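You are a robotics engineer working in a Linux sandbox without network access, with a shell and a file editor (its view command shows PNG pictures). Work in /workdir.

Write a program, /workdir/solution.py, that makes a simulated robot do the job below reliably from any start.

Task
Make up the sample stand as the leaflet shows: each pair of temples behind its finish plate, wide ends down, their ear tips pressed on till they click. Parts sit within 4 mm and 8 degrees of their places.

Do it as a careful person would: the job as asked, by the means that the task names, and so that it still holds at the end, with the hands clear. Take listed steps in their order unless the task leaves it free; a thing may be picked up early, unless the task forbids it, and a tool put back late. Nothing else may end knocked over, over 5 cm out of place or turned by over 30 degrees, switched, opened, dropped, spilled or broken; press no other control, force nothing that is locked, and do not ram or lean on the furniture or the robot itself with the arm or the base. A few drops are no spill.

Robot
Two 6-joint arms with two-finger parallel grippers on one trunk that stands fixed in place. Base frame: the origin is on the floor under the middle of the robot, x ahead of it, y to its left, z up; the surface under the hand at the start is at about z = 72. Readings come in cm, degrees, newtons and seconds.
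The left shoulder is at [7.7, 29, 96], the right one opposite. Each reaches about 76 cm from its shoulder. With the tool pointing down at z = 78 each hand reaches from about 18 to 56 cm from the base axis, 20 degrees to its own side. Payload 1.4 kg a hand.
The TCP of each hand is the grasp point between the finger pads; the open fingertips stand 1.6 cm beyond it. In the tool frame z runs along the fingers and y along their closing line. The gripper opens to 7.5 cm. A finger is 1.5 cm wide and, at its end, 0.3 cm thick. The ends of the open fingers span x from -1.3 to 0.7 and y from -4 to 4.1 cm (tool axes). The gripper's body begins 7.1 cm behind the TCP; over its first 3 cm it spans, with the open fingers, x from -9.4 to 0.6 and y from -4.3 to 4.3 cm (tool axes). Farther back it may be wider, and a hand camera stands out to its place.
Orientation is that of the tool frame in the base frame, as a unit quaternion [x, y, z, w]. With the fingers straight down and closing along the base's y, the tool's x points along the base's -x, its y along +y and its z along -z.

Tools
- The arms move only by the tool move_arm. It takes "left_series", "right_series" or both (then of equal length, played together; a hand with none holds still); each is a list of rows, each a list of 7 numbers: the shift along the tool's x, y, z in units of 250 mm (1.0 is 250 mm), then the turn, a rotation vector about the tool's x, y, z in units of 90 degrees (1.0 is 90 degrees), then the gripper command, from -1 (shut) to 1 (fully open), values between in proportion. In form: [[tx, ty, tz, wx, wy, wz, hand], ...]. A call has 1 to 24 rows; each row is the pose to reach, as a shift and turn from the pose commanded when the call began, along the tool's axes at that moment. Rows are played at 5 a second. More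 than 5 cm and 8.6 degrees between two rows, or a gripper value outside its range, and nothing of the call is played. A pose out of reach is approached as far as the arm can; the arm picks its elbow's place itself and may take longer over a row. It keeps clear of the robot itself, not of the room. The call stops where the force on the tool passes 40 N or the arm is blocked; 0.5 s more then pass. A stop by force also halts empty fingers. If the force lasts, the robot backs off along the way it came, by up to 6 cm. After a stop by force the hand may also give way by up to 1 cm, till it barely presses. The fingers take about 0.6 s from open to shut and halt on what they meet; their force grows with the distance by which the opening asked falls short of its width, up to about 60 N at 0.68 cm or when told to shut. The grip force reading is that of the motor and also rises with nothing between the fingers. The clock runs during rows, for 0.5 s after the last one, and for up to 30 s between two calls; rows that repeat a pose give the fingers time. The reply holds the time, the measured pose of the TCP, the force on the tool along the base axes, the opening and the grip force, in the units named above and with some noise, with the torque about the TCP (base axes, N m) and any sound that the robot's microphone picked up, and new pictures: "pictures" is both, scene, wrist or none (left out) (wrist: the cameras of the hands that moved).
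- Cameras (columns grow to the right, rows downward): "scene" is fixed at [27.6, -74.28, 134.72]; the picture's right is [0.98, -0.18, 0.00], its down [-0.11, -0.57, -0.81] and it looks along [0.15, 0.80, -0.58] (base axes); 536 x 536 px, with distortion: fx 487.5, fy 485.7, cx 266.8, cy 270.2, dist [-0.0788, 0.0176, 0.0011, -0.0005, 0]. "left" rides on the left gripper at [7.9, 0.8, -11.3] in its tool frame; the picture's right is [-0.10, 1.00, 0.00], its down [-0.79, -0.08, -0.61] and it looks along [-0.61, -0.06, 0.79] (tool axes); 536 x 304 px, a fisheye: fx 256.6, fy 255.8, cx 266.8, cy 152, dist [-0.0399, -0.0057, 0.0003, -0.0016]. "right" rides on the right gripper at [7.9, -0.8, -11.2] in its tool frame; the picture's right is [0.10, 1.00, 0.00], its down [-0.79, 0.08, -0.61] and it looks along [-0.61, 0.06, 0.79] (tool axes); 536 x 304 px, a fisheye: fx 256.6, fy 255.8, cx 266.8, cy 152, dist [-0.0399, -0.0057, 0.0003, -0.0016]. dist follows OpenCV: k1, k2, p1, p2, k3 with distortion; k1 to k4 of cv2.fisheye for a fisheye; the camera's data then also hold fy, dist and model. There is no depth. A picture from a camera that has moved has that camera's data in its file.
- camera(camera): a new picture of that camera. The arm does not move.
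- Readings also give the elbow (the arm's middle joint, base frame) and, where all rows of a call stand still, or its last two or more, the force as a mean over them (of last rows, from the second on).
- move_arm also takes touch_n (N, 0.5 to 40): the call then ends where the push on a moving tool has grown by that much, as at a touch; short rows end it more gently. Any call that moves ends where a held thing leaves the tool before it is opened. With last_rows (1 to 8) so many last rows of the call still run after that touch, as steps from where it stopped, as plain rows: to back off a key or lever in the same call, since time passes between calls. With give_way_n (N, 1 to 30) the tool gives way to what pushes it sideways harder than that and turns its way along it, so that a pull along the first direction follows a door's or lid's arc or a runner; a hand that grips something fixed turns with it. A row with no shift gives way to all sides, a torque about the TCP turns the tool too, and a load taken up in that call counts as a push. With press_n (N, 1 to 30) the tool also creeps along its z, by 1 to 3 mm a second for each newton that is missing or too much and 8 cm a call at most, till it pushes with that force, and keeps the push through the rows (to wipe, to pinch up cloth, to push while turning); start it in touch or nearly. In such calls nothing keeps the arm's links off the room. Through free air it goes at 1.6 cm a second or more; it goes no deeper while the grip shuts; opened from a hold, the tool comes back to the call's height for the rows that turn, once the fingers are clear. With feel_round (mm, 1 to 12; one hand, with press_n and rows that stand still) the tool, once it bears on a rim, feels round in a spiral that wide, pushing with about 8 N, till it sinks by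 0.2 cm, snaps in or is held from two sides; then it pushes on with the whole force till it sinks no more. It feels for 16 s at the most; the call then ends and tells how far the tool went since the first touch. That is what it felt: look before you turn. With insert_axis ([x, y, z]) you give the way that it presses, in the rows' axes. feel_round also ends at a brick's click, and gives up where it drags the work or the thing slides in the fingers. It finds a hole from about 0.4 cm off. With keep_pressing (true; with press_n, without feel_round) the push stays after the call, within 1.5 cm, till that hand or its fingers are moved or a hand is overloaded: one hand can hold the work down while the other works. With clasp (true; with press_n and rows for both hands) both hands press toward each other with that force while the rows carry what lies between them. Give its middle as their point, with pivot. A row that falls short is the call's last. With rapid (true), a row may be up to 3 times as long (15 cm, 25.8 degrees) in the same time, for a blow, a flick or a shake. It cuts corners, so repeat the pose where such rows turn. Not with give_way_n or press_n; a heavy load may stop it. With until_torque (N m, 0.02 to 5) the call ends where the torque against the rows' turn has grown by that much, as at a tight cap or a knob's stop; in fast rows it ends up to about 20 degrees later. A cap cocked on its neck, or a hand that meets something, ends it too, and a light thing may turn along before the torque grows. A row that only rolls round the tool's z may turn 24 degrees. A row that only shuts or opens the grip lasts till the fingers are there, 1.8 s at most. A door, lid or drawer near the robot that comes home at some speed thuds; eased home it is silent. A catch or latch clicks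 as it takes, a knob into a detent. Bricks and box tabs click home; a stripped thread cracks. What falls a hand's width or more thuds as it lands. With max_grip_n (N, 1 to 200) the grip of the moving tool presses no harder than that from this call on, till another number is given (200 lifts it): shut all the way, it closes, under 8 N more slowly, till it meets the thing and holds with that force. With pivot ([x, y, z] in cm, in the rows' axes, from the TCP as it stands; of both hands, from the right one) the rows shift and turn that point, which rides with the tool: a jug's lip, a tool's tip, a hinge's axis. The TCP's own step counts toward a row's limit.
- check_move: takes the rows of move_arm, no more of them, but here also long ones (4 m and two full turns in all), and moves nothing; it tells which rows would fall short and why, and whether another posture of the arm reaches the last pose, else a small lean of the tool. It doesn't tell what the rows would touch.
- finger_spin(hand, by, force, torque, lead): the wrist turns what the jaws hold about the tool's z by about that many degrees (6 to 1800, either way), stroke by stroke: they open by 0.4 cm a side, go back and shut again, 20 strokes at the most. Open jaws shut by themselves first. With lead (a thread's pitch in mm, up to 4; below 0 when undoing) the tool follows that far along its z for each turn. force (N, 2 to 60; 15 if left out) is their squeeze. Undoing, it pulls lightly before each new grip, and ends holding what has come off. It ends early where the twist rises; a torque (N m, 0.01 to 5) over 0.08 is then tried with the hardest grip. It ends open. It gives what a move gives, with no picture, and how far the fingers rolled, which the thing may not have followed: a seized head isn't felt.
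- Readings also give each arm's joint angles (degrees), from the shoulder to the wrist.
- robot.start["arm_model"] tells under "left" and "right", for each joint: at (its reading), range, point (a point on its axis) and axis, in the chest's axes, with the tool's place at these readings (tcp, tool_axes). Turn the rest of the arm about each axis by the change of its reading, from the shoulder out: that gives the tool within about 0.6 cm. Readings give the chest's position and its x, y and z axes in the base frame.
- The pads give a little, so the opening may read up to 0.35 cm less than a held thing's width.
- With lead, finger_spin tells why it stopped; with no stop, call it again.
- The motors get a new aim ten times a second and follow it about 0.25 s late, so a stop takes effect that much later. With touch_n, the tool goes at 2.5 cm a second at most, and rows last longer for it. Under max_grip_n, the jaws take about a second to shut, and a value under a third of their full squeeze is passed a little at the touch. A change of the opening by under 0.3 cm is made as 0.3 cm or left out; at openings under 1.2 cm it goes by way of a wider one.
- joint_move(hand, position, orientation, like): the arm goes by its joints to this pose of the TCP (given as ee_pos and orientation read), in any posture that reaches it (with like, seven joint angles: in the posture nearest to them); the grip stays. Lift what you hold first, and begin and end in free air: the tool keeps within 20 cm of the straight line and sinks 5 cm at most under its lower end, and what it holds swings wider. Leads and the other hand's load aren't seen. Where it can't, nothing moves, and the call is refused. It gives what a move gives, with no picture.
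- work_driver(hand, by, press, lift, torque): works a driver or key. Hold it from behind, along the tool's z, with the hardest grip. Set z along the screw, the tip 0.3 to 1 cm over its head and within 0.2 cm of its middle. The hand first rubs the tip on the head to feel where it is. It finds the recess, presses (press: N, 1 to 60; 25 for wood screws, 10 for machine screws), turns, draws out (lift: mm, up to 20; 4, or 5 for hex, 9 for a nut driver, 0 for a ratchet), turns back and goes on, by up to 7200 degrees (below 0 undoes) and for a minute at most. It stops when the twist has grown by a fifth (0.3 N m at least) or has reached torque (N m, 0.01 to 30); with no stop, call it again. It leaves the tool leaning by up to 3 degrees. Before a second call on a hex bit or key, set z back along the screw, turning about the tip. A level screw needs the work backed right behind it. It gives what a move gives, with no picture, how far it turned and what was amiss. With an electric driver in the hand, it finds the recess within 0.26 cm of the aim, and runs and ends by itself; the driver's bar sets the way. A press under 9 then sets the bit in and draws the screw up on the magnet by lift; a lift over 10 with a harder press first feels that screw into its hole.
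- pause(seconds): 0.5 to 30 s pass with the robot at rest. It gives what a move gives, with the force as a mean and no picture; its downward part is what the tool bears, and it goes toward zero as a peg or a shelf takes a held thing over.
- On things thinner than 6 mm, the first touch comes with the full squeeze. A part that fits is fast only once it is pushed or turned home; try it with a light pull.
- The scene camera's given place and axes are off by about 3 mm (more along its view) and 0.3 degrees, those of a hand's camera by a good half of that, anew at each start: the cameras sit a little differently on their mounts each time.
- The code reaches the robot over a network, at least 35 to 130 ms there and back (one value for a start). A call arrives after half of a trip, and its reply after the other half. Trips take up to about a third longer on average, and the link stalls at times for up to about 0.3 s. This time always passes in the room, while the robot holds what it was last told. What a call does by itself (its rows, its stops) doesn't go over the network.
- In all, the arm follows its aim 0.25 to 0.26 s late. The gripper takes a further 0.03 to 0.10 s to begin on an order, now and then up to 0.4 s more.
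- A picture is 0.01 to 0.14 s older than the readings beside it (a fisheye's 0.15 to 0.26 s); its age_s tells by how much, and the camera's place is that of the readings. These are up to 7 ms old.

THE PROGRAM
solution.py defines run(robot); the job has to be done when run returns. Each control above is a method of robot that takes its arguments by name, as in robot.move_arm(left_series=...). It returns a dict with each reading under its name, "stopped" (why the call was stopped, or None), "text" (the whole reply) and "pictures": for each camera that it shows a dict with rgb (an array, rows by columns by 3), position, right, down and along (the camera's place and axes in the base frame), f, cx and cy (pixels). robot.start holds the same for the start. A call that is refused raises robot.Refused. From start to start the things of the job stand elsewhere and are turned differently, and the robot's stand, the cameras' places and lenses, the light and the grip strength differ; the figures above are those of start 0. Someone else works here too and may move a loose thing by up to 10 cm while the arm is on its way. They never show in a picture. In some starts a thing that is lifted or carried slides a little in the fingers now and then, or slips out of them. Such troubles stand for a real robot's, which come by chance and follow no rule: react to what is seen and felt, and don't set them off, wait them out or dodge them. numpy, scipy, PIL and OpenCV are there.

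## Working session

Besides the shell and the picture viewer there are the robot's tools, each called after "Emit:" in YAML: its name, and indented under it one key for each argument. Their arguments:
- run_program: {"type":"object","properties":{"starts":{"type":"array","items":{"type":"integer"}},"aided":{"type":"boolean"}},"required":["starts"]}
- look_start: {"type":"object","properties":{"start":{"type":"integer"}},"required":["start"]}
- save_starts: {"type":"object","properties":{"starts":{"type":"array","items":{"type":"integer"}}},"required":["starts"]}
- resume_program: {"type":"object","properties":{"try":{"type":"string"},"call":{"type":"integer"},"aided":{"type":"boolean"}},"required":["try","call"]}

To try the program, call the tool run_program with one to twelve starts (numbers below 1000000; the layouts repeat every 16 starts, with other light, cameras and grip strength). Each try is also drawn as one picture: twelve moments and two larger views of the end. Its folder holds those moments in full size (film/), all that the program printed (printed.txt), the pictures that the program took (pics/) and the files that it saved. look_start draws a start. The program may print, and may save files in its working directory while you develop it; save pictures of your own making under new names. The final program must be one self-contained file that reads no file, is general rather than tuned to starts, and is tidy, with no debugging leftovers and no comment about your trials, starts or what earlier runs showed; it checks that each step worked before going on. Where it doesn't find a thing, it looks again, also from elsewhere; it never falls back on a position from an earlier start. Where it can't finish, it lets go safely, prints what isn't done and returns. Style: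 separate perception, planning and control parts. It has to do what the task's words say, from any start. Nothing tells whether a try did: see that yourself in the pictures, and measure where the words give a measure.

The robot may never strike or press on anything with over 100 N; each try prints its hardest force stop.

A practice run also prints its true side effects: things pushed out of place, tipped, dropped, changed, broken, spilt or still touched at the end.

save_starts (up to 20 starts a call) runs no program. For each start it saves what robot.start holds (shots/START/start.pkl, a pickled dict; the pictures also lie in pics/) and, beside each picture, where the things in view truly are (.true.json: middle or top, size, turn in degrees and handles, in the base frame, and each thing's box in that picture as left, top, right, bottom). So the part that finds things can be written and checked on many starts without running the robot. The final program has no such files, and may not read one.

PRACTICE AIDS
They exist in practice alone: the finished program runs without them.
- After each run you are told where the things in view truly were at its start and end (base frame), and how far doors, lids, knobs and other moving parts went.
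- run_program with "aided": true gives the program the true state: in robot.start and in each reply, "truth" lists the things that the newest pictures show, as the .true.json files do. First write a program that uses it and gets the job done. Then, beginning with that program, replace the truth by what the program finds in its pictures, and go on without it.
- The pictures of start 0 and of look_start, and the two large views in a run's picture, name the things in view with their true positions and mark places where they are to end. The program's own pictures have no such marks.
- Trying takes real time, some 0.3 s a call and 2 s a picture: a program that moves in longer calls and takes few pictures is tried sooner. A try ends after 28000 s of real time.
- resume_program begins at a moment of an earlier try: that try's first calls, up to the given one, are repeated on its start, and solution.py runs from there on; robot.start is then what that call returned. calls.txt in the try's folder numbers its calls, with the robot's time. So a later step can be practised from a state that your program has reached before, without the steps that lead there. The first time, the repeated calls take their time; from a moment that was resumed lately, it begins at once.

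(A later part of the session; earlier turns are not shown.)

```bash
cd /workdir && cat src/60_job.py dev/dbg.py dev/mode_full.py mk.sh
```

```text
# ======================================================================================
# The job
# ======================================================================================

STEPS = [(TEMPLE, FINISHES[:2]), (TEMPLE, FINISHES[2:]), (TIP, FINISHES[:2]), (TIP, FINISHES[2:]), (PLATE, FINISHES)]
# Points of the table to look at in turn, each with the hand of its side.
OVERVIEWS = [(50, 8), (50, -6), (46, 28), (46, -22), (62, 2), (60, -22), (34, -18), (58, 30), (36, 22), (62, -4), (40, 2)]
ATTEMPTS = 9
REVIEWS = 6


class Job:
    def __init__(self, robot):
        self.robot, self.world = robot, World()
        self.hands = {side: Hand(robot, self.world, side) for side in SIDES}
        for side, hand in self.hands.items():
            hand.other = self.hands[OTHER[side]]
        self.calibrated = set()
        self.seen_by = {fixture: set() for fixture in self.world.fixtures}
        self.random = np.random.default_rng(0)

    @property
    def linked(self):
        """Whether both hands have seen the same thing, so that each knows where the other's finds lie."""
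        return any(len(self.seen_by[fixture]) == 2 for fixture in self.world.fixtures[:-1])

    @property
    def laden(self):
        return next((hand for hand in self.hands.values() if hand.load), None)

    def view(self, side, target, distance, swing=0):
        """A picture of a point from above; None if the hand can't get there."""
        hand = self.hands[side]
        joints = viewpoint(Room(self.world, side, alone=True), target, distance, swing)
        if joints is None:
            return None
        if not hand.load and hand.arm.opening < 7.5:
            hand.arm.set_opening(7.5)
        hand.travel(joints)
        picture = hand.picture()
        if side not in self.calibrated:
            self.world.calibrate_mount(picture)
            self.calibrated.add(side)
        if self.linked:
            self.world.track(picture, widths=(22, 8, 3))
        return picture

    def survey(self):
        """Finds the stand, the racks and the leaflet, from ever other places."""
        world = self.world
        for lap, (x, y) in itertools.product(range(3), OVERVIEWS):
            if self.linked and all(fixture.found for fixture in world.fixtures[:-1 if lap else None]):
                return
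            side, linked = "left" if y > 0 else "right", self.linked
            aside = self.random.uniform(-4, 4, 2) * lap
            picture = self.view(side, np.r_[aside + (x, y), TABLE], 40 - 2 * lap, self.random.uniform(-15, 15) * lap)
            for fixture in world.fixtures if picture else ():
                if not (fixture.found and linked) and locate(world, picture, fixture):
                    self.seen_by[fixture].add(side)
        raise Trouble("not found: " + ", ".join(str(fixture) for fixture in world.fixtures if not fixture.found))

    def inspect(self, rack):
        """Looks at a rack from close by, till its parts' colours are clear."""
        side = min(SIDES, key=lambda side: np.linalg.norm(shoulder(side) - rack.world[:3, 3]))
        for farther, swing in itertools.product((0, 5), (0, 25, -25)):
            picture = self.view(side, rack.world[:3, 3] + 3 * Z, 20 + 0.8 * rack.kind.length + farther, swing)
            if picture and name_colours(self.world, picture, rack):
                return
        rack.found = False
        raise Trouble(f"the parts in the {rack} can't be made out")

    def get_bearings(self):
        world = self.world
        self.survey()
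        for rack in world.racks.values():
            if not rack.known:
                self.inspect(rack)
                rack.known = True
        if not world.stand.known:
            for side in SIDES:
                self.view(side, world.stand.world[:3, 3] + 3 * Z, 25)
            world.stand.known = True

    def recover(self):
        """Gets both hands clear after a step that failed, and drops what may have been learnt wrongly."""
        world = self.world
        lost = not all(fixture.found for fixture in world.fixtures[:-1])
        for hand in self.hands.values():
            hand.back_off(12 if lost else 4)
            hand.arm.anchor()
            world.belief.doubt(hand.tool, [0.4] * 6)
            if hand.load:
                hand.load.local = inverse(hand.grasp.tool)
                world.belief.forget(hand.load, [0.06] * 3 + [0.7] * 3)
        for part in world.parts:
            if part.seat:
                world.stand_in(part, part.seat)

    def persist(self, action):
        """Does something, and tries again from clear of the work where it fails."""
        for attempt in range(ATTEMPTS):
            try:
                if attempt:
                    self.recover()
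                self.get_bearings()
                return action(attempt)
            except (Trouble, self.robot.Refused) as trouble:
                print("Trying again:", trouble)
                for fixture in getattr(trouble, "fixtures", ()):
                    fixture.found = False
        raise Trouble("too many attempts failed")

    def face_stand(self, attempt):
        """Turns the empty stand on the spot, if its front could not be reached later on."""
        for _ in range(3):
            way = not plates_reachable(self.world) and stand_turn(self.world)
            if not way:
                return
            self.hands[way[0]].slide_stand(*way[1:])
            self.get_bearings()

    def put_down(self, hand, seat):
        """Puts a held part into its seat, or on its way there; with no seat, into any free one."""
        way = destination(self.world, hand.load, hand.grasp, seat)
        if not way:
            raise Trouble(f"the {hand.load} can't be put down as it is held")
        Fitting(hand, *way).run()

    def fill(self, seat, attempt):
        """Brings the right part into a seat. A part that keeps failing to go in is gripped anew."""
        world = self.world
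        if self.laden and attempt % 4 == 3:
            self.put_down(self.laden, None)
        for _ in range(4):
            hand = self.laden
            if not hand and world.part_in(seat):
                return
            if not hand:
                picks = picks_for(world, seat)
                if not picks:
                    raise Trouble(f"no {seat.colour} {seat.kind.name} can be brought to its place")
                _, part, grasp = min(picks, key=lambda pick: pick[0] + 0.5 * attempt * self.random.random())
                hand = self.hands[grasp.side]
                hand.pick(part, grasp)
            self.put_down(hand, seat)
        raise Trouble(f"the {seat.colour} {seat.kind.name} does not get to its place")

    def seats_for(self, kind, finishes):
        """The seats of one step, those farthest from the rack first."""
        world = self.world
        if kind is TIP:
            seats = [tip_seat(world.part_in(seat)) for seat in self.seats_for(TEMPLE, finishes)]
        else:
            seats = [seat for seat in world.seats if seat.kind is kind and seat.colour in finishes]
        return sorted(seats, key=lambda seat: -np.linalg.norm((seat.world - world.racks[kind].world)[:2, 3]))

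    def look_over(self, seat):
        """Looks at the parts around a seat of the stand with both hands' cameras. Gives the best support for each."""
        world, stand = self.world, self.world.stand.world
        points = apply(seat.world, np.outer(np.linspace(2, 13, 8), Z))
        rival, parts, support = points[0] + 20 * stand[:3, 1], world.expect_changes_at(seat), {}
        for hand in self.hands.values():
            hand.vantages.clear()
            if hand.watch_from(hand.vantage_on(points, [part for part in parts if part.stack[-1].seat is seat], rival, stand[:3, 0])):
                for part, found in world.track(hand.picture(), parts).items():
                    support[part] = max(support.get(part, 0), found.mean)
        return support

    def review(self, seat, attempt):
        """Looks at a finished temple, and sets it upright if it leans in its slot. Tells whether it stood well."""
        temple = self.world.part_in(seat)
        tip = self.world.part_in(tip_seat(temple))
        self.look_over(seat)
        options = lean_side(temple) and straddles_for(self.world, tip)
        if options:
            _, straddle = min(options, key=lambda option: option[0] + 0.5 * attempt * self.random.random())
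            self.hands[straddle.side].straighten(tip, straddle)
        return not options

    def make_up(self):
        for hand in self.hands.values():
            hand.arm.anchor()
        self.persist(self.face_stand)
        for kind, finishes in STEPS:
            for seat in self.seats_for(kind, finishes):
                self.persist(functools.partial(self.fill, seat))
        for _ in range(REVIEWS):
            if all([self.persist(functools.partial(self.review, seat)) for seat in self.seats_for(TEMPLE, FINISHES)]):
                return

    def not_done(self):
        """The seats that are still empty."""
        world = self.world
        seats = [seat for seat in world.seats if seat.colour]
        seats += [tip_seat(part) for part in world.parts if part.kind is TEMPLE]
        return [seat for seat in seats if not world.part_in(seat)]

    def withdraw(self):
        """Puts away what a hand still holds, and gets both hands clear of the work."""
        with contextlib.suppress(Trouble):
            self.persist(lambda attempt: self.laden and self.put_down(self.laden, None))
        for hand in self.hands.values():
            hand.back_off(4)
            hand.travel(PARK[hand.side])


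def run(robot):
    job = Job(robot)
    try:
        job.make_up()
    except Trouble as trouble:
        print("Giving up:", trouble)
        print("Not done:", ", ".join(f"{seat.colour} {seat.kind.name}" for seat in job.not_done()))
    job.withdraw()
import pickle,time,os,traceback
np.set_printoptions(precision=2,suppress=True,linewidth=200)
REPLAY=globals().get('REPLAY')
import builtins
DEV=None
def print(*a,**k):
    if a and str(a[0]).startswith(('Giving','Not done')): builtins.print(*a)
    builtins.print(*a,file=DEV,flush=True)
def read_log(path):
    out=[]
    with open(path,'rb') as f:
        while True:
            try: out.append(pickle.load(f))
            except EOFError: return out
class Rec:
    def __init__(s,robot):
        s.f=open(REPLAY[0],'rb') if REPLAY else None;s.out=open('log.pkl','wb')
        s._r=robot;s.start=pickle.load(s.f)['r'] if s.f else robot.start;s.Refused=robot.Refused;s.n=0;s.last=s.start;s.clock=0
        pickle.dump(dict(r=s.start,call='start',kw={}),s.out)
    def __getattr__(s,name):
        def f(**kw):
            s.n+=1
            if s.f and s.n<=REPLAY[1]:
                e=pickle.load(s.f)
                while e['call']=='event': e=pickle.load(s.f)
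                assert e['call']==name,(s.n,name,e['call']);r=e['r']
                if name=='move_arm':
                    k=list(kw)[0]
                    if k not in e['kw'] or np.shape(kw[k])!=np.shape(e['kw'][k]) or np.abs(np.array(kw[k])-e['kw'][k]).max()>.02: print('REPLAY DIFFERS',s.n)
                if s.n==REPLAY[1]: print('LIVE')
            else: r=getattr(s._r,name)(**kw)
            pickle.dump(dict(call=name,kw=kw,r=r),s.out);s.out.flush();s.last=r;s.clock=r.get('clock',s.clock)
            if r.get('heard'): print('   heard',r['heard'],'call',s.n)
            return r
        return f
def overlay(W,pic,frames,z=2):
    im=cv2.resize(pic.rgb,None,fx=z,fy=z,interpolation=cv2.INTER_CUBIC);cam=W.cameras[pic.name];scr=W.screens(pic.name)
    for f in frames:
        v=W.belief.visible_edges(pic,cam,f,scr)
        if not len(v['kind']): continue
        sh,w=edge_candidates(pic,v['pixels'],v['normals'],v['half'],v['kind'],f.colour,np.full(len(v['kind']),2.5));s=(w*np.exp(-.5*(sh/.8)**2)).max(1)
        for p,w,k in zip(v['pixels'],s,v['kind']): cv2.circle(im,tuple(((p+.5)*z*16-8).astype(int)),26 if k==END else 11,(0,255,0) if w>.2 else (255,0,255),-1,cv2.LINE_AA,4)
    return im[::-1,::-1] if pic.fisheye else im
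def true_of(r,part,W):
    if not isinstance(part,Part): return ''
    c=apply(part.world,[0,0,part.kind.length/2]);T=[t for t in r.get('truth',[]) if part.colour in t['name'] and part.kind.name in t['name']]
    if not T: return ''
    S=[t for t in r['truth'] if t['name']=='sample stand']
    if S: c=c+np.array(S[0]['centre'])-W.stand.world[:3,3]-1.9*Z
    t=min(T,key=lambda t:np.linalg.norm(c-t['centre']))
    return 'T-e %s tilt %s(%.0f) z %s'%((10*(np.array(t['centre'])-c)@W.stand.world[:3,:3]).round(1),t['tilt'],np.degrees(np.arccos(min(1,part.world[2,2]))),t['foot_top_z'][0])
REC=None
def wrap(cls,name,before=None,after=None):
    old=getattr(cls,name) if cls else globals()[name]
    def new(*a,**k):
        if before: before(*a,**k)
        r=old(*a,**k)
        if after: after(r,*a,**k)
        return r
    setattr(cls,name,new) if cls else globals().__setitem__(name,new)
def say(*a): print('[%d %.0fs]'%(REC.n,REC.clock),*a)
_track=World.track;_fit=World.fit
def fit(W,pic,frames,*a,**k):
    W.last=(list(frames),_fit(W,pic,frames,*a,**k));return W.last[1]
def track(W,pic,subjects=(),widths=(22,5)):
    T0=W.tools[pic.name].world
    try: return _track(W,pic,subjects,widths)
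    finally:
        fr,sup=W.last;s=subjects[0] if subjects else None
        print('  %d %s'%(REC.n,pic.name[0]),' '.join('%s %d,%d/%d'%(f.name[:3],100*sup[f].mean,100*sup[f].weakest,sup[f].count) for f in W.fixtures if f in sup),'| mv',(10*(W.tools[pic.name].world-T0)[:3,3]).round(1),
              ' '.join('%d/%d'%(100*sup[f].mean,sup[f].count) if f in sup else '-' for f in subjects[:3]),true_of(REC.last,s,W) if s else '')
        cv2.imwrite('o%04d.jpg'%REC.n,overlay(W,pic,fr)[...,::-1],[cv2.IMWRITE_JPEG_QUALITY,88])
World.fit=fit;World.track=track
wrap(None,'locate',after=lambda r,W,pic,f:say('locate',pic.name,f,r,np.r_[f.world[:2,3],heading(f.world)] if r else ''))
wrap(None,'colour_agreement',after=lambda r,W,pic,f:None)
wrap(Job,'inspect',after=lambda r,J,f:say('inspected',f,np.r_[f.world[:2,3],heading(f.world)],' '.join(p.colour for p in J.world.contents(f))))
wrap(Hand,'pick',lambda h,p,g:say('PICK',p,g),lambda r,h,p,g:say('picked w %.2f'%h.tool.opening,'off',p.local[:3,3]-inverse(g.tool)[:3,3],turn_of(p.local@g.tool)))
wrap(Fitting,'run',lambda f:say('PLACE',f.part,f.seat.fixture,f.seat.local[:3,3],f.seat.colour),lambda r,f:say('placed',turn_of((f.seat.frame if f.temple else f.part).local),'cpu %.0f'%time.process_time()))
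wrap(Fitting,'hover',after=lambda r,f,o:print('   hover',o,'foot',f.foot))
wrap(Fitting,'dip',after=lambda r,f:print('   dip',r,'foot',f.foot))
wrap(Fitting,'push_home',after=lambda r,f:print('   home foot',f.foot))
wrap(Hand,'watch_from',after=lambda r,h,*s:r or say('NO VANTAGE',h.side))
wrap(Arm,'press',lambda a,p,F:say('press',np.abs(np.array(F)).max(0)))
def truth_tip(W,temple):
    T=REC.last.get('truth',[]);S=[t for t in T if t['name']=='sample stand']
    if not S: return ''
    R=about(2,S[0]['yaw']);out=[]
    for t in T:
        p=(np.array(t['centre'])-S[0]['centre'])@R-temple.seat.local[:3,3]*(1,1,0)
        if abs(p[0])<1.2 and abs(p[1])<2: out.append('%s %s/%s'%(t['name'].split()[-1],(10*p[:2]).round(1),t['tilt']))
    return ' '.join(out)
wrap(Job,'look_over',after=lambda r,J,s:say('LEAN',J.world.part_in(s),turn_of(J.world.part_in(s).local),truth_tip(J.world,J.world.part_in(s))))
CUR=[]
def _b(h,t,g): CUR[:]=[t];say('STRAIGHTEN',t,g)
def _a(r,h,t,g): CUR.clear();say('left',turn_of(t.parent.local),truth_tip(h.world,t.parent))
wrap(Hand,'straighten',_b,_a)
wrap(Arm,'set_opening',after=lambda r,a,o,*k:CUR and say('   jaws %.2f'%o,'w',REC.last[a.side+'_grip_width'],'lean',turn_of(CUR[0].parent.local)[:2],truth_tip(a.world,CUR[0].parent)))
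DEPTH=[0]
def event(cls,name):
    old=getattr(cls,name) if cls else globals()[name]
    def enc(x):
        if isinstance(x,Frame): return ('F',x.index.start//6)
        if isinstance(x,Seat): return ('S',x.kind.name,x.frame.index.start//6,x.local[:3,3],x.depth,x.colour)
        if isinstance(x,(Picture,dict)): return ('P',)
        if isinstance(x,World): return ('W',)
        if isinstance(x,Belief): return ('B',)
        if isinstance(x,(tuple,list)): return ('L',[enc(y) for y in x])
        return ('V',x)
    def new(*a,**k):
        if not DEPTH[0] and WORLD:
            W=WORLD[0];pickle.dump(dict(call='event',cls=cls and cls.__name__,name=name,a=[enc(x) for x in a],k=k,n=REC.n,known=[f.known for f in W.fixtures],
                arms={h:(t.joints,t.opening) for h,t in W.tools.items()}),REC.out)
        DEPTH[0]+=1
        try: return old(*a,**k)
        finally: DEPTH[0]-=1
    setattr(cls,name,new) if cls else globals().__setitem__(name,new)
WORLD=[]
wrap(Job,'__init__',after=lambda r,J,robot:WORLD.append(J.world))
for n in ('receive','track','fit','calibrate_mount','loosen','take_into','settle_into','rest_on','stand_in','expect_changes_at'): event(World,n)
for n in ('doubt','doubt_about','reparent','forget'): event(Belief,n)
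for n in ('locate','name_colours'): event(None,n)
_pr=plates_reachable
def plates_reachable(W):
    DEPTH[0]+=1
    r=_pr(W);DEPTH[0]-=1;say('plates reachable',r,round(heading(W.stand.world)));return r
wrap(Hand,'slide_stand',lambda h,g,p:say('SLIDE STAND',h.side,g[:3,3],heading(p[0]),heading(p[-1])))
#MODE
_run=run
def run(robot):
    global REC,DEV
    DEV=open('dev.txt','w');REC=Rec(robot)
    try: _run(REC)
    except Exception: traceback.print_exc(file=__import__('sys').stdout);raise
    finally: say('END cpu %.0f'%time.process_time())
ATTEMPTS=6
wrap(Hand,'check_grip',lambda h:h.grips(h.grasp) or say('DROP',h.load,h.tool.opening,[t for t in REC.last.get('truth',[]) if t['tilt']>10]))
wrap(Fitting,'hover',after=lambda r,f,o:print('   q',f.arm.joints.round()))
#!/bin/bash
# ./mk.sh [final | RUN N]; dev/mode.py (if present) is appended to dev builds
cd /workdir
if [ "$1" = final ]; then cat src/*.py > solution.py
elif [ -n "$1" ]; then (cat src/*.py; echo "REPLAY=('$(ls -d /workdir/runs/$1*|head -1)/log.pkl',$2)"; cat dev/dbg.py dev/mode.py 2>/dev/null) > solution.py
else cat src/*.py dev/dbg.py dev/mode.py > solution.py 2>/dev/null; fi
python -m py_compile solution.py
```

```bash
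cd /workdir && cat src/26_search.py && ./mk.sh
```

```text
# ======================================================================================
# Perception: searching the table
# ======================================================================================

CELL = 0.35
TABLE_GRID = np.stack(np.meshgrid(np.arange(12, 100, CELL), np.arange(-48, 54, CELL), [TABLE], indexing="ij"), -1)[:, :, 0]


class TopView:
    """A picture laid out over the table, at any height."""

    def __init__(self, world, picture, sought):
        self.world, self.picture = world, picture
        clear = np.ones(picture.rgb.shape[:2], np.uint8)
        back = inverse(world.cameras[picture.name].world)
        for owner, place, solids, _ in world.screens(picture.name):
            for solid in [] if owner is sought or owner in world.parts else solids:
                points = apply(back @ place, solid.filling)
                ahead = points[unit(points)[:, 2] > 0.3]
                if len(ahead):
                    cv2.fillConvexPoly(clear, cv2.convexHull(picture.project(ahead).astype(np.int32)), 0)
        self.clear = cv2.erode(clear, np.ones((3, 3)))

    def evidence(self, height, measure):
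        """A measure of the colours seen at a height; not a number where they are hidden."""
        pixels = self.world.pixels(self.picture, TABLE_GRID + height * Z).astype(np.float32)
        shown = self.picture.inside(pixels) & (cv2.remap(self.clear, pixels, None, cv2.INTER_NEAREST) > 0)
        return np.where(shown, measure(self.picture.at(pixels)), np.nan).astype(np.float32)

    def colour(self, height, name):
        return self.evidence(height, lambda colours: likeness(colours, name))


def patch(length, depth, y=0):
    """Points that fill a rectangle."""
    return np.reshape(np.stack(np.meshgrid(np.arange(-length / 2, length / 2 + 0.01, CELL / 2),
                                           y + np.arange(-depth / 2, depth / 2 + 0.01, CELL / 2)), -1), (-1, 2))


def border(length, depth, width):
    """Points around a rectangle."""
    points = patch(length + 2 * width, depth + 2 * width)
    return points[(np.abs(points) > (length / 2 + 0.2, depth / 2 + 0.2)).any(1)]


def stand_clues(view):
    """Clues are a map of evidence, points of the thing at which to take its mean, and a weight."""
    tan = np.minimum(view.colour(0.4, "tan"), view.colour(LOWER_TIER, "tan"))
    return [(np.nan_to_num(tan, nan=0.4), patch(*STAND_SIZE), 1), (np.nan_to_num(tan), border(*STAND_SIZE, 2), -1)]


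def leaflet_clues(view):
    clues = []
    for height in (1.0, 7.0):
        white = np.nan_to_num(view.colour(height, "white"), nan=0.3)
        clues += [(white, patch(41, 1.2, 0.58 * height), 0.5), (white, patch(46, 1, 0.58 * height)[[0, 4, -5, -1]], -0.15)]
    return clues + [(np.nan_to_num(view.colour(0, "grey")) - np.nan_to_num(view.colour(0, "white")), patch(42, 1.5, -1.3), 0.4)]


def rack_clues(view, kind, parts):
    length, depth, height = kind.rack_size
    light = np.nan_to_num(view.evidence(height, lambda c: np.clip(c[..., 0], -0.1, 0.3) / 0.3 * likeness(c, "grey")))
    clues = [(light, patch(length, depth), 0.4), (light, border(length, depth, 1.2), -0.4)]
    heights = np.linspace(height + 0.7, min(RACK_FLOOR + kind.length - 0.4, 8), 5)
    columns = []
    for name in set(kind.colours):
        column = np.mean([np.nan_to_num(view.colour(z, name)) for z in heights], 0)
        columns.append(cv2.dilate(column - cv2.blur(column, (9, 9)), np.ones((3, 3) if kind is TEMPLE else (1, 1))))
    footprint = patch(kind.width - 0.6, 0) if kind is PLATE else np.zeros((1, 2))
    if parts:
        clues.append((np.max(columns, 0), np.vstack([footprint + part.seat.local[:2, 3] for part in parts]),
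                      1.5 * len(parts) / len(kind.holes)))
    return clues


def best_places(clues, headings, count):
    """The likeliest poses on the table."""
    best, heading_of = np.full(TABLE_GRID.shape[:2], -np.inf), np.zeros(TABLE_GRID.shape[:2])
    for angle in headings:
        score = 0
        for evidence, points, weight in clues:
            cells = np.round(points @ about(2, angle)[:2, :2].T / CELL).astype(int)
            reach = np.abs(cells).max(0)
            kernel = np.zeros(2 * reach + 1, np.float32)
            np.add.at(kernel, tuple((cells + reach).T), weight / len(cells))
            score = score + cv2.filter2D(evidence, -1, kernel, borderType=cv2.BORDER_CONSTANT)
        heading_of[score > best] = angle
        best = np.maximum(best, score)
    places = []
    for _ in range(count):
        cell = np.unravel_index(np.argmax(best), best.shape)
        places.append(pose(TABLE_GRID[cell], about(2, heading_of[cell])))
        best[np.linalg.norm(TABLE_GRID - TABLE_GRID[cell], axis=2) < 1.8] = -np.inf
    return places


def candidates(world, picture, fixture):
    """Poses that a fixture may have, going by the colours in one picture."""
    view = TopView(world, picture, fixture)
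    if fixture is world.leaflet:
        return best_places(leaflet_clues(view), range(-135, -44, 3), 2)
    clues = stand_clues(view) if fixture is world.stand else rack_clues(view, fixture.kind, world.contents(fixture))
    places = best_places(clues, range(-180, 0, 3), 1 if fixture is world.stand else 3)
    if fixture is world.stand and not fixture.known:
        return places + [place @ HALF_TURN for place in places]
    if fixture.known:
        return [place if place[:3, 0] @ fixture.world[:3, 0] > 0 else place @ HALF_TURN for place in places]
    return places


def colour_fit(world, picture, part):
    """How well each of its kind's colours fits a part in its rack; None if it is hidden."""
    kind = part.kind
    heights = np.linspace(part.seat.depth + 0.35, min(part.seat.depth + 4, kind.length - 0.2), 12)
    spread = (-1.7, 0, 1.7) if kind is PLATE else (0,)
    points = apply(part.world, [(x, 0, z) for x in spread for z in heights])
    points = points[world.in_sight(picture, points, 0.12, [part, part.parent])]
    if len(points) < 4:
        return None
    colours = world.colours_at(picture, points)
    return {name: likeness(colours, name).mean() for name in kind.colours}


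def name_colours(world, picture, rack):
    """Deals out the colours among the parts in a rack so that they fit best. Tells whether that left no doubt."""
    parts = world.contents(rack)
    names = [part.colour for part in parts]
    fits = [colour_fit(world, picture, part) or dict.fromkeys(names, 0.1) for part in parts]
    table = np.reshape([[fit[name] for name in names] for fit in fits], (len(parts), len(parts)))
    for part, index in zip(parts, linear_sum_assignment(table, maximize=True)[1]):
        part.colour = names[index]
    doubtful = [fit[part.colour] < max(0.35, *fit.values()) for part, fit in zip(parts, fits)]
    return sum(doubtful) <= 1


def colour_agreement(world, picture, rack):
    """For each part in view in a rack, how well its colour fits."""
    fits = [(part, colour_fit(world, picture, part)) for part in world.contents(rack)]
    return [fit[part.colour] for part, fit in fits if fit]


def slot_darkness(world, picture):
    """How much darker the stand is at its plate slots than at the same places on the other tier."""
    shades = []
    for y, z in ((-ROW, LOWER_TIER), (ROW, UPPER_TIER)):
        points = apply(world.stand.world, [(x + step, y, z) for x in COLUMN.values() for step in (-0.7, 0, 0.7)])
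        points = points[world.in_sight(picture, points, 0.03, [world.stand])]
        across = [world.colours_at(picture, points + step * world.stand.world[:3, 1])[:, 0] for step in np.arange(-0.6, 0.7, 0.15)]
        shades.append(np.mean(np.max(across, 0) - np.min(across, 0)) if len(points) else 0)
    return shades[0] - shades[1]


def fit_from(world, picture, fixture, place):
    """Takes a fixture to be seen at about this pose and fits it. Gives its support."""
    belief, camera = world.belief, world.cameras[picture.name]
    if not fixture.found:
        fixture.local, fixture.found = place, True
        belief.forget(fixture, (8, 8, 0, 0, 0, 15))
    half = fixture.shape.solids[0].points[:, 0].max()
    ends = np.repeat([(-half, 0, 0), (half, 0, 0)], 2, 0)
    sight = unit(apply(place, ends[::2]) - camera.world[:3, 3])
    level = unit(np.cross(sight, Z))
    across = np.stack([level, np.cross(sight, level)], 1).reshape(4, 3)
    gaps = ((apply(place, ends) - apply(fixture.world, ends)) * across).sum(1)
    belief.observe(belief.sensitivity(fixture, camera, apply(fixture.world, ends), across), gaps, 0.3 + 0.07 * half)
    return world.fit(picture, [fixture], (30, 10, 3)).get(fixture)


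def conviction(world, picture, fixture, support):
    """How well a fitted fixture agrees with the picture; from 1 on it counts as found."""
    if fixture is world.leaflet:
        return min(support.mean / 0.6, support.count / 55)
    if fixture is world.stand:
        shown = support.mean > 0.5 and support.count > 200
        return shown * (support.mean / 0.5 if fixture.known else slot_darkness(world, picture) / 0.15)
    if not fixture.known:
        name_colours(world, picture, fixture)
    colours = np.mean(colour_agreement(world, picture, fixture) or [0 if world.contents(fixture) else 0.7])
    return (support.count > 100 and colours >= 0.6) * support.mean * colours / 0.33


def locate(world, picture, fixture):
    """Searches a picture for a fixture. Tells whether it was found."""
    belief = world.belief
    before = best = belief.snapshot()
    bar = 1
    for place in candidates(world, picture, fixture):
        support = fit_from(world, picture, fixture, place)
        score = conviction(world, picture, fixture, support) if support else 0
        if score > bar:
            best, bar = belief.snapshot(), score
        belief.restore(before)
    belief.restore(best)
    return bar > 1
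```

Emit:
run_program:
  starts: [64,70,72,75]
  aided: true

```text
start 64: the program ran to its end; ended at 488 s after 316 calls; force stops 0; side effects: none; picture: runs/030_start64/film.png
truly, at the start (base frame, cm): sample stand middle [53.5, 2.6, 73.9], turned -85.0 degrees; gold finish plate middle [60.9, -21.5, 74.8], turned -84.0 degrees; gold temple middle [45.3, 30.0, 78.4], turned -67.0 degrees; gold temple middle [42.9, 25.5, 78.4], turned -67.0 degrees; nickel finish plate middle [56.9, -21.9, 74.8], turned -84.0 degrees; nickel temple middle [40.7, 31.5, 78.4], turned -67.0 degrees; nickel temple middle [47.8, 24.1, 78.4], turned -67.0 degrees; copper finish plate middle [61.4, -26.9, 74.8], turned -84.0 degrees; copper temple middle [44.1, 22.5, 78.4], turned -67.0 degrees; copper temple middle [44.1, 32.9, 78.4], turned -67.0 degrees; black finish plate middle [57.5, -27.3, 74.8], turned -84.0 degrees; black temple middle [46.6, 27.1, 78.4], turned -67.0 degrees; black temple middle [42.0, 28.6, 78.4], turned -67.0 degrees; brown ear tip middle [35.4, -23.6, 76.0], turned -56.0 degrees; brown ear tip middle [40.5, -24.0, 76.0], turned -56.0 degrees; blue ear tip middle [36.9, -18.7, 76.0], turned -56.0 degrees
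truly, at the end (base frame, cm): sample stand middle [53.5, 2.6, 73.9], turned -85.0 degrees; gold finish plate middle [60.9, -21.5, 74.8], turned -84.0 degrees; gold temple middle [45.3, 30.0, 78.4], turned -67.0 degrees; gold temple middle [42.9, 25.5, 78.4], turned -67.0 degrees; nickel finish plate middle [56.9, -21.9, 74.8], turned -84.0 degrees; nickel temple middle [56.0, 4.9, 79.2], turned -85.0 degrees; nickel temple middle [55.7, 8.1, 79.2], turned -85.0 degrees; copper finish plate middle [61.4, -26.9, 74.8], turned -84.0 degrees; copper temple middle [44.1, 22.5, 78.4], turned -67.0 degrees; copper temple middle [44.1, 32.9, 78.4], turned -67.0 degrees; black finish plate middle [57.5, -27.3, 74.8], turned -84.0 degrees; black temple middle [46.6, 27.1, 78.4], turned -67.0 degrees; black temple middle [42.0, 28.6, 78.4], turned -67.0 degrees; brown ear tip middle [35.4, -23.6, 76.0], turned -56.0 degrees; brown ear tip middle [40.5, -24.0, 76.0], turned -56.0 degrees; blue ear tip middle [56.2, 4.9, 84.4], turned -85.0 degrees

start 70: the program ran to its end; ended at 536 s after 345 calls; force stops 0; side effects: none; picture: runs/030_start70/film.png
truly, at the start (base frame, cm): sample stand middle [41.4, 1.5, 73.9], turned 163.0 degrees; gold finish plate middle [53.1, -15.8, 74.8], turned -90.0 degrees; gold temple middle [51.1, 25.8, 78.4], turned -94.0 degrees; gold temple middle [46.9, 22.8, 78.4], turned -94.0 degrees; nickel finish plate middle [49.1, -15.8, 74.8], turned -90.0 degrees; nickel temple middle [47.7, 29.2, 78.4], turned -94.0 degrees; nickel temple middle [50.7, 19.4, 78.4], turned -94.0 degrees; copper finish plate middle [53.1, -21.2, 74.8], turned -90.0 degrees; copper temple middle [46.7, 19.6, 78.4], turned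 -94.0 degrees; copper temple middle [51.3, 29.0, 78.4], turned -94.0 degrees; black finish plate middle [49.1, -21.2, 74.8], turned -90.0 degrees; black temple middle [50.9, 22.6, 78.4], turned -94.0 degrees; black temple middle [47.5, 26.0, 78.4], turned -94.0 degrees; brown ear tip middle [35.3, -16.1, 76.0], turned -78.0 degrees; brown ear tip middle [39.9, -18.4, 76.0], turned -78.0 degrees; blue ear tip middle [38.5, -12.2, 76.0], turned -78.0 degrees
truly, at the end (base frame, cm): sample stand middle [41.4, 1.5, 73.9], turned 163.0 degrees; gold finish plate middle [53.1, -15.8, 74.8], turned -90.0 degrees; gold temple middle [51.1, 25.8, 78.4], turned -94.0 degrees; gold temple middle [46.9, 22.8, 78.4], turned -94.0 degrees; nickel finish plate middle [49.1, -15.8, 74.8], turned -90.0 degrees; nickel temple middle [45.7, -2.3, 79.2], turned -17.0 degrees; nickel temple middle [42.6, -1.6, 79.2], turned 163.0 degrees; copper finish plate middle [53.1, -21.2, 74.8], turned -90.0 degrees; copper temple middle [46.7, 19.6, 78.4], turned -94.0 degrees; copper temple middle [51.3, 29.0, 78.4], turned -94.0 degrees; black finish plate middle [49.1, -21.2, 74.8], turned -90.0 degrees; black temple middle [50.9, 22.6, 78.4], turned -94.0 degrees; black temple middle [47.5, 26.0, 78.4], turned -94.0 degrees; brown ear tip middle [35.3, -16.1, 76.0], turned -78.0 degrees; brown ear tip middle [39.9, -18.4, 76.0], turned -78.0 degrees; blue ear tip middle [45.8, -2.2, 84.4], turned -17.0 degrees

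start 72: the program ran to its end; ended at 603 s after 417 calls; force stops 0; side effects: none; picture: runs/030_start72/film.png
truly, at the start (base frame, cm): sample stand middle [63.2, -2.8, 73.9], turned -85.0 degrees; gold finish plate middle [66.8, -26.3, 74.8], turned -71.0 degrees; gold temple middle [51.5, 22.8, 78.4], turned -86.0 degrees; gold temple middle [47.7, 19.4, 78.4], turned -86.0 degrees; nickel finish plate middle [63.1, -27.7, 74.8], turned -71.0 degrees; nickel temple middle [47.7, 25.8, 78.4], turned -86.0 degrees; nickel temple middle [51.9, 16.4, 78.4], turned -86.0 degrees; copper finish plate middle [68.6, -31.4, 74.8], turned -71.0 degrees; copper temple middle [47.9, 16.2, 78.4], turned -86.0 degrees; copper temple middle [51.3, 26.0, 78.4], turned -86.0 degrees; black finish plate middle [64.9, -32.8, 74.8], turned -71.0 degrees; black temple middle [51.7, 19.6, 78.4], turned -86.0 degrees; black temple middle [47.9, 22.6, 78.4], turned -86.0 degrees; brown ear tip middle [45.4, -17.1, 76.0], turned -67.0 degrees; brown ear tip middle [50.4, -18.5, 76.0], turned -67.0 degrees; blue ear tip middle [47.9, -12.6, 76.0], turned -67.0 degrees
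truly, at the end (base frame, cm): sample stand middle [63.2, -2.8, 73.9], turned -85.0 degrees; gold finish plate middle [66.8, -26.3, 74.8], turned -71.0 degrees; gold temple middle [51.5, 22.8, 78.4], turned -86.0 degrees; nickel finish plate middle [63.1, -27.7, 74.8], turned -71.0 degrees; nickel temple middle [65.5, -0.6, 79.2], turned -85.0 degrees; nickel temple middle [65.4, 2.6, 79.2], turned -85.0 degrees; copper finish plate middle [68.6, -31.4, 74.8], turned -71.0 degrees; copper temple middle [47.9, 16.2, 78.4], turned -86.0 degrees; copper temple middle [51.3, 26.0, 78.4], turned -86.0 degrees; black finish plate middle [64.9, -32.8, 74.8], turned -71.0 degrees; black temple middle [51.7, 19.6, 78.4], turned -86.0 degrees; black temple middle [47.9, 22.6, 78.4], turned -86.0 degrees; brown ear tip middle [45.4, -17.1, 76.0], turned -67.0 degrees; brown ear tip middle [50.4, -18.5, 76.0], turned -67.0 degrees; blue ear tip middle [65.3, -0.6, 84.4], turned -85.0 degrees; blue ear tip middle [65.4, 2.6, 84.4], turned -85.0 degrees

start 75: the program ran to its end; ended at 527 s after 330 calls; force stops 0; side effects: none; picture: runs/030_start75/film.png
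truly, at the start (base frame, cm): sample stand middle [43.9, -3.6, 73.9], turned -83.0 degrees; gold finish plate middle [48.1, -26.6, 74.8], turned -92.0 degrees; gold temple middle [40.4, 24.3, 78.4], turned -101.0 degrees; gold temple middle [35.9, 21.9, 78.4], turned -101.0 degrees; nickel finish plate middle [44.1, -26.5, 74.8], turned -92.0 degrees; nickel temple middle [37.5, 28.1, 78.4], turned -101.0 degrees; nickel temple middle [39.2, 18.0, 78.4], turned -101.0 degrees; copper finish plate middle [47.9, -32.0, 74.8], turned -92.0 degrees; copper temple middle [35.3, 18.7, 78.4], turned -101.0 degrees; copper temple middle [41.0, 27.4, 78.4], turned -101.0 degrees; black finish plate middle [43.9, -31.9, 74.8], turned -92.0 degrees; black temple middle [39.8, 21.1, 78.4], turned -101.0 degrees; black temple middle [36.9, 25.0, 78.4], turned -101.0 degrees; brown ear tip middle [25.8, -18.4, 76.0], turned -61.0 degrees; brown ear tip middle [30.8, -19.2, 76.0], turned -61.0 degrees; blue ear tip middle [27.7, -13.6, 76.0], turned -61.0 degrees
truly, at the end (base frame, cm): sample stand middle [43.9, -3.6, 73.9], turned -83.0 degrees; gold finish plate middle [48.1, -26.6, 74.8], turned -92.0 degrees; gold temple middle [40.4, 24.3, 78.4], turned -101.0 degrees; gold temple middle [35.9, 21.9, 78.4], turned -101.0 degrees; nickel finish plate middle [44.1, -26.5, 74.8], turned -92.0 degrees; nickel temple middle [45.8, 1.8, 79.2], turned -83.0 degrees; nickel temple middle [46.2, -1.4, 79.2], turned -83.0 degrees; copper finish plate middle [47.9, -32.0, 74.8], turned -92.0 degrees; copper temple middle [35.3, 18.7, 78.4], turned -101.0 degrees; copper temple middle [41.0, 27.4, 78.4], turned -101.0 degrees; black finish plate middle [43.9, -31.9, 74.8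], turned -92.0 degrees; black temple middle [39.8, 21.1, 78.4], turned -101.0 degrees; black temple middle [36.9, 25.0, 78.4], turned -101.0 degrees; brown ear tip middle [25.8, -18.4, 76.0], turned -61.0 degrees; brown ear tip middle [30.8, -19.2, 76.0], turned -61.0 degrees; blue ear tip middle [45.7, 1.8, 84.4], turned -83.0 degrees
```

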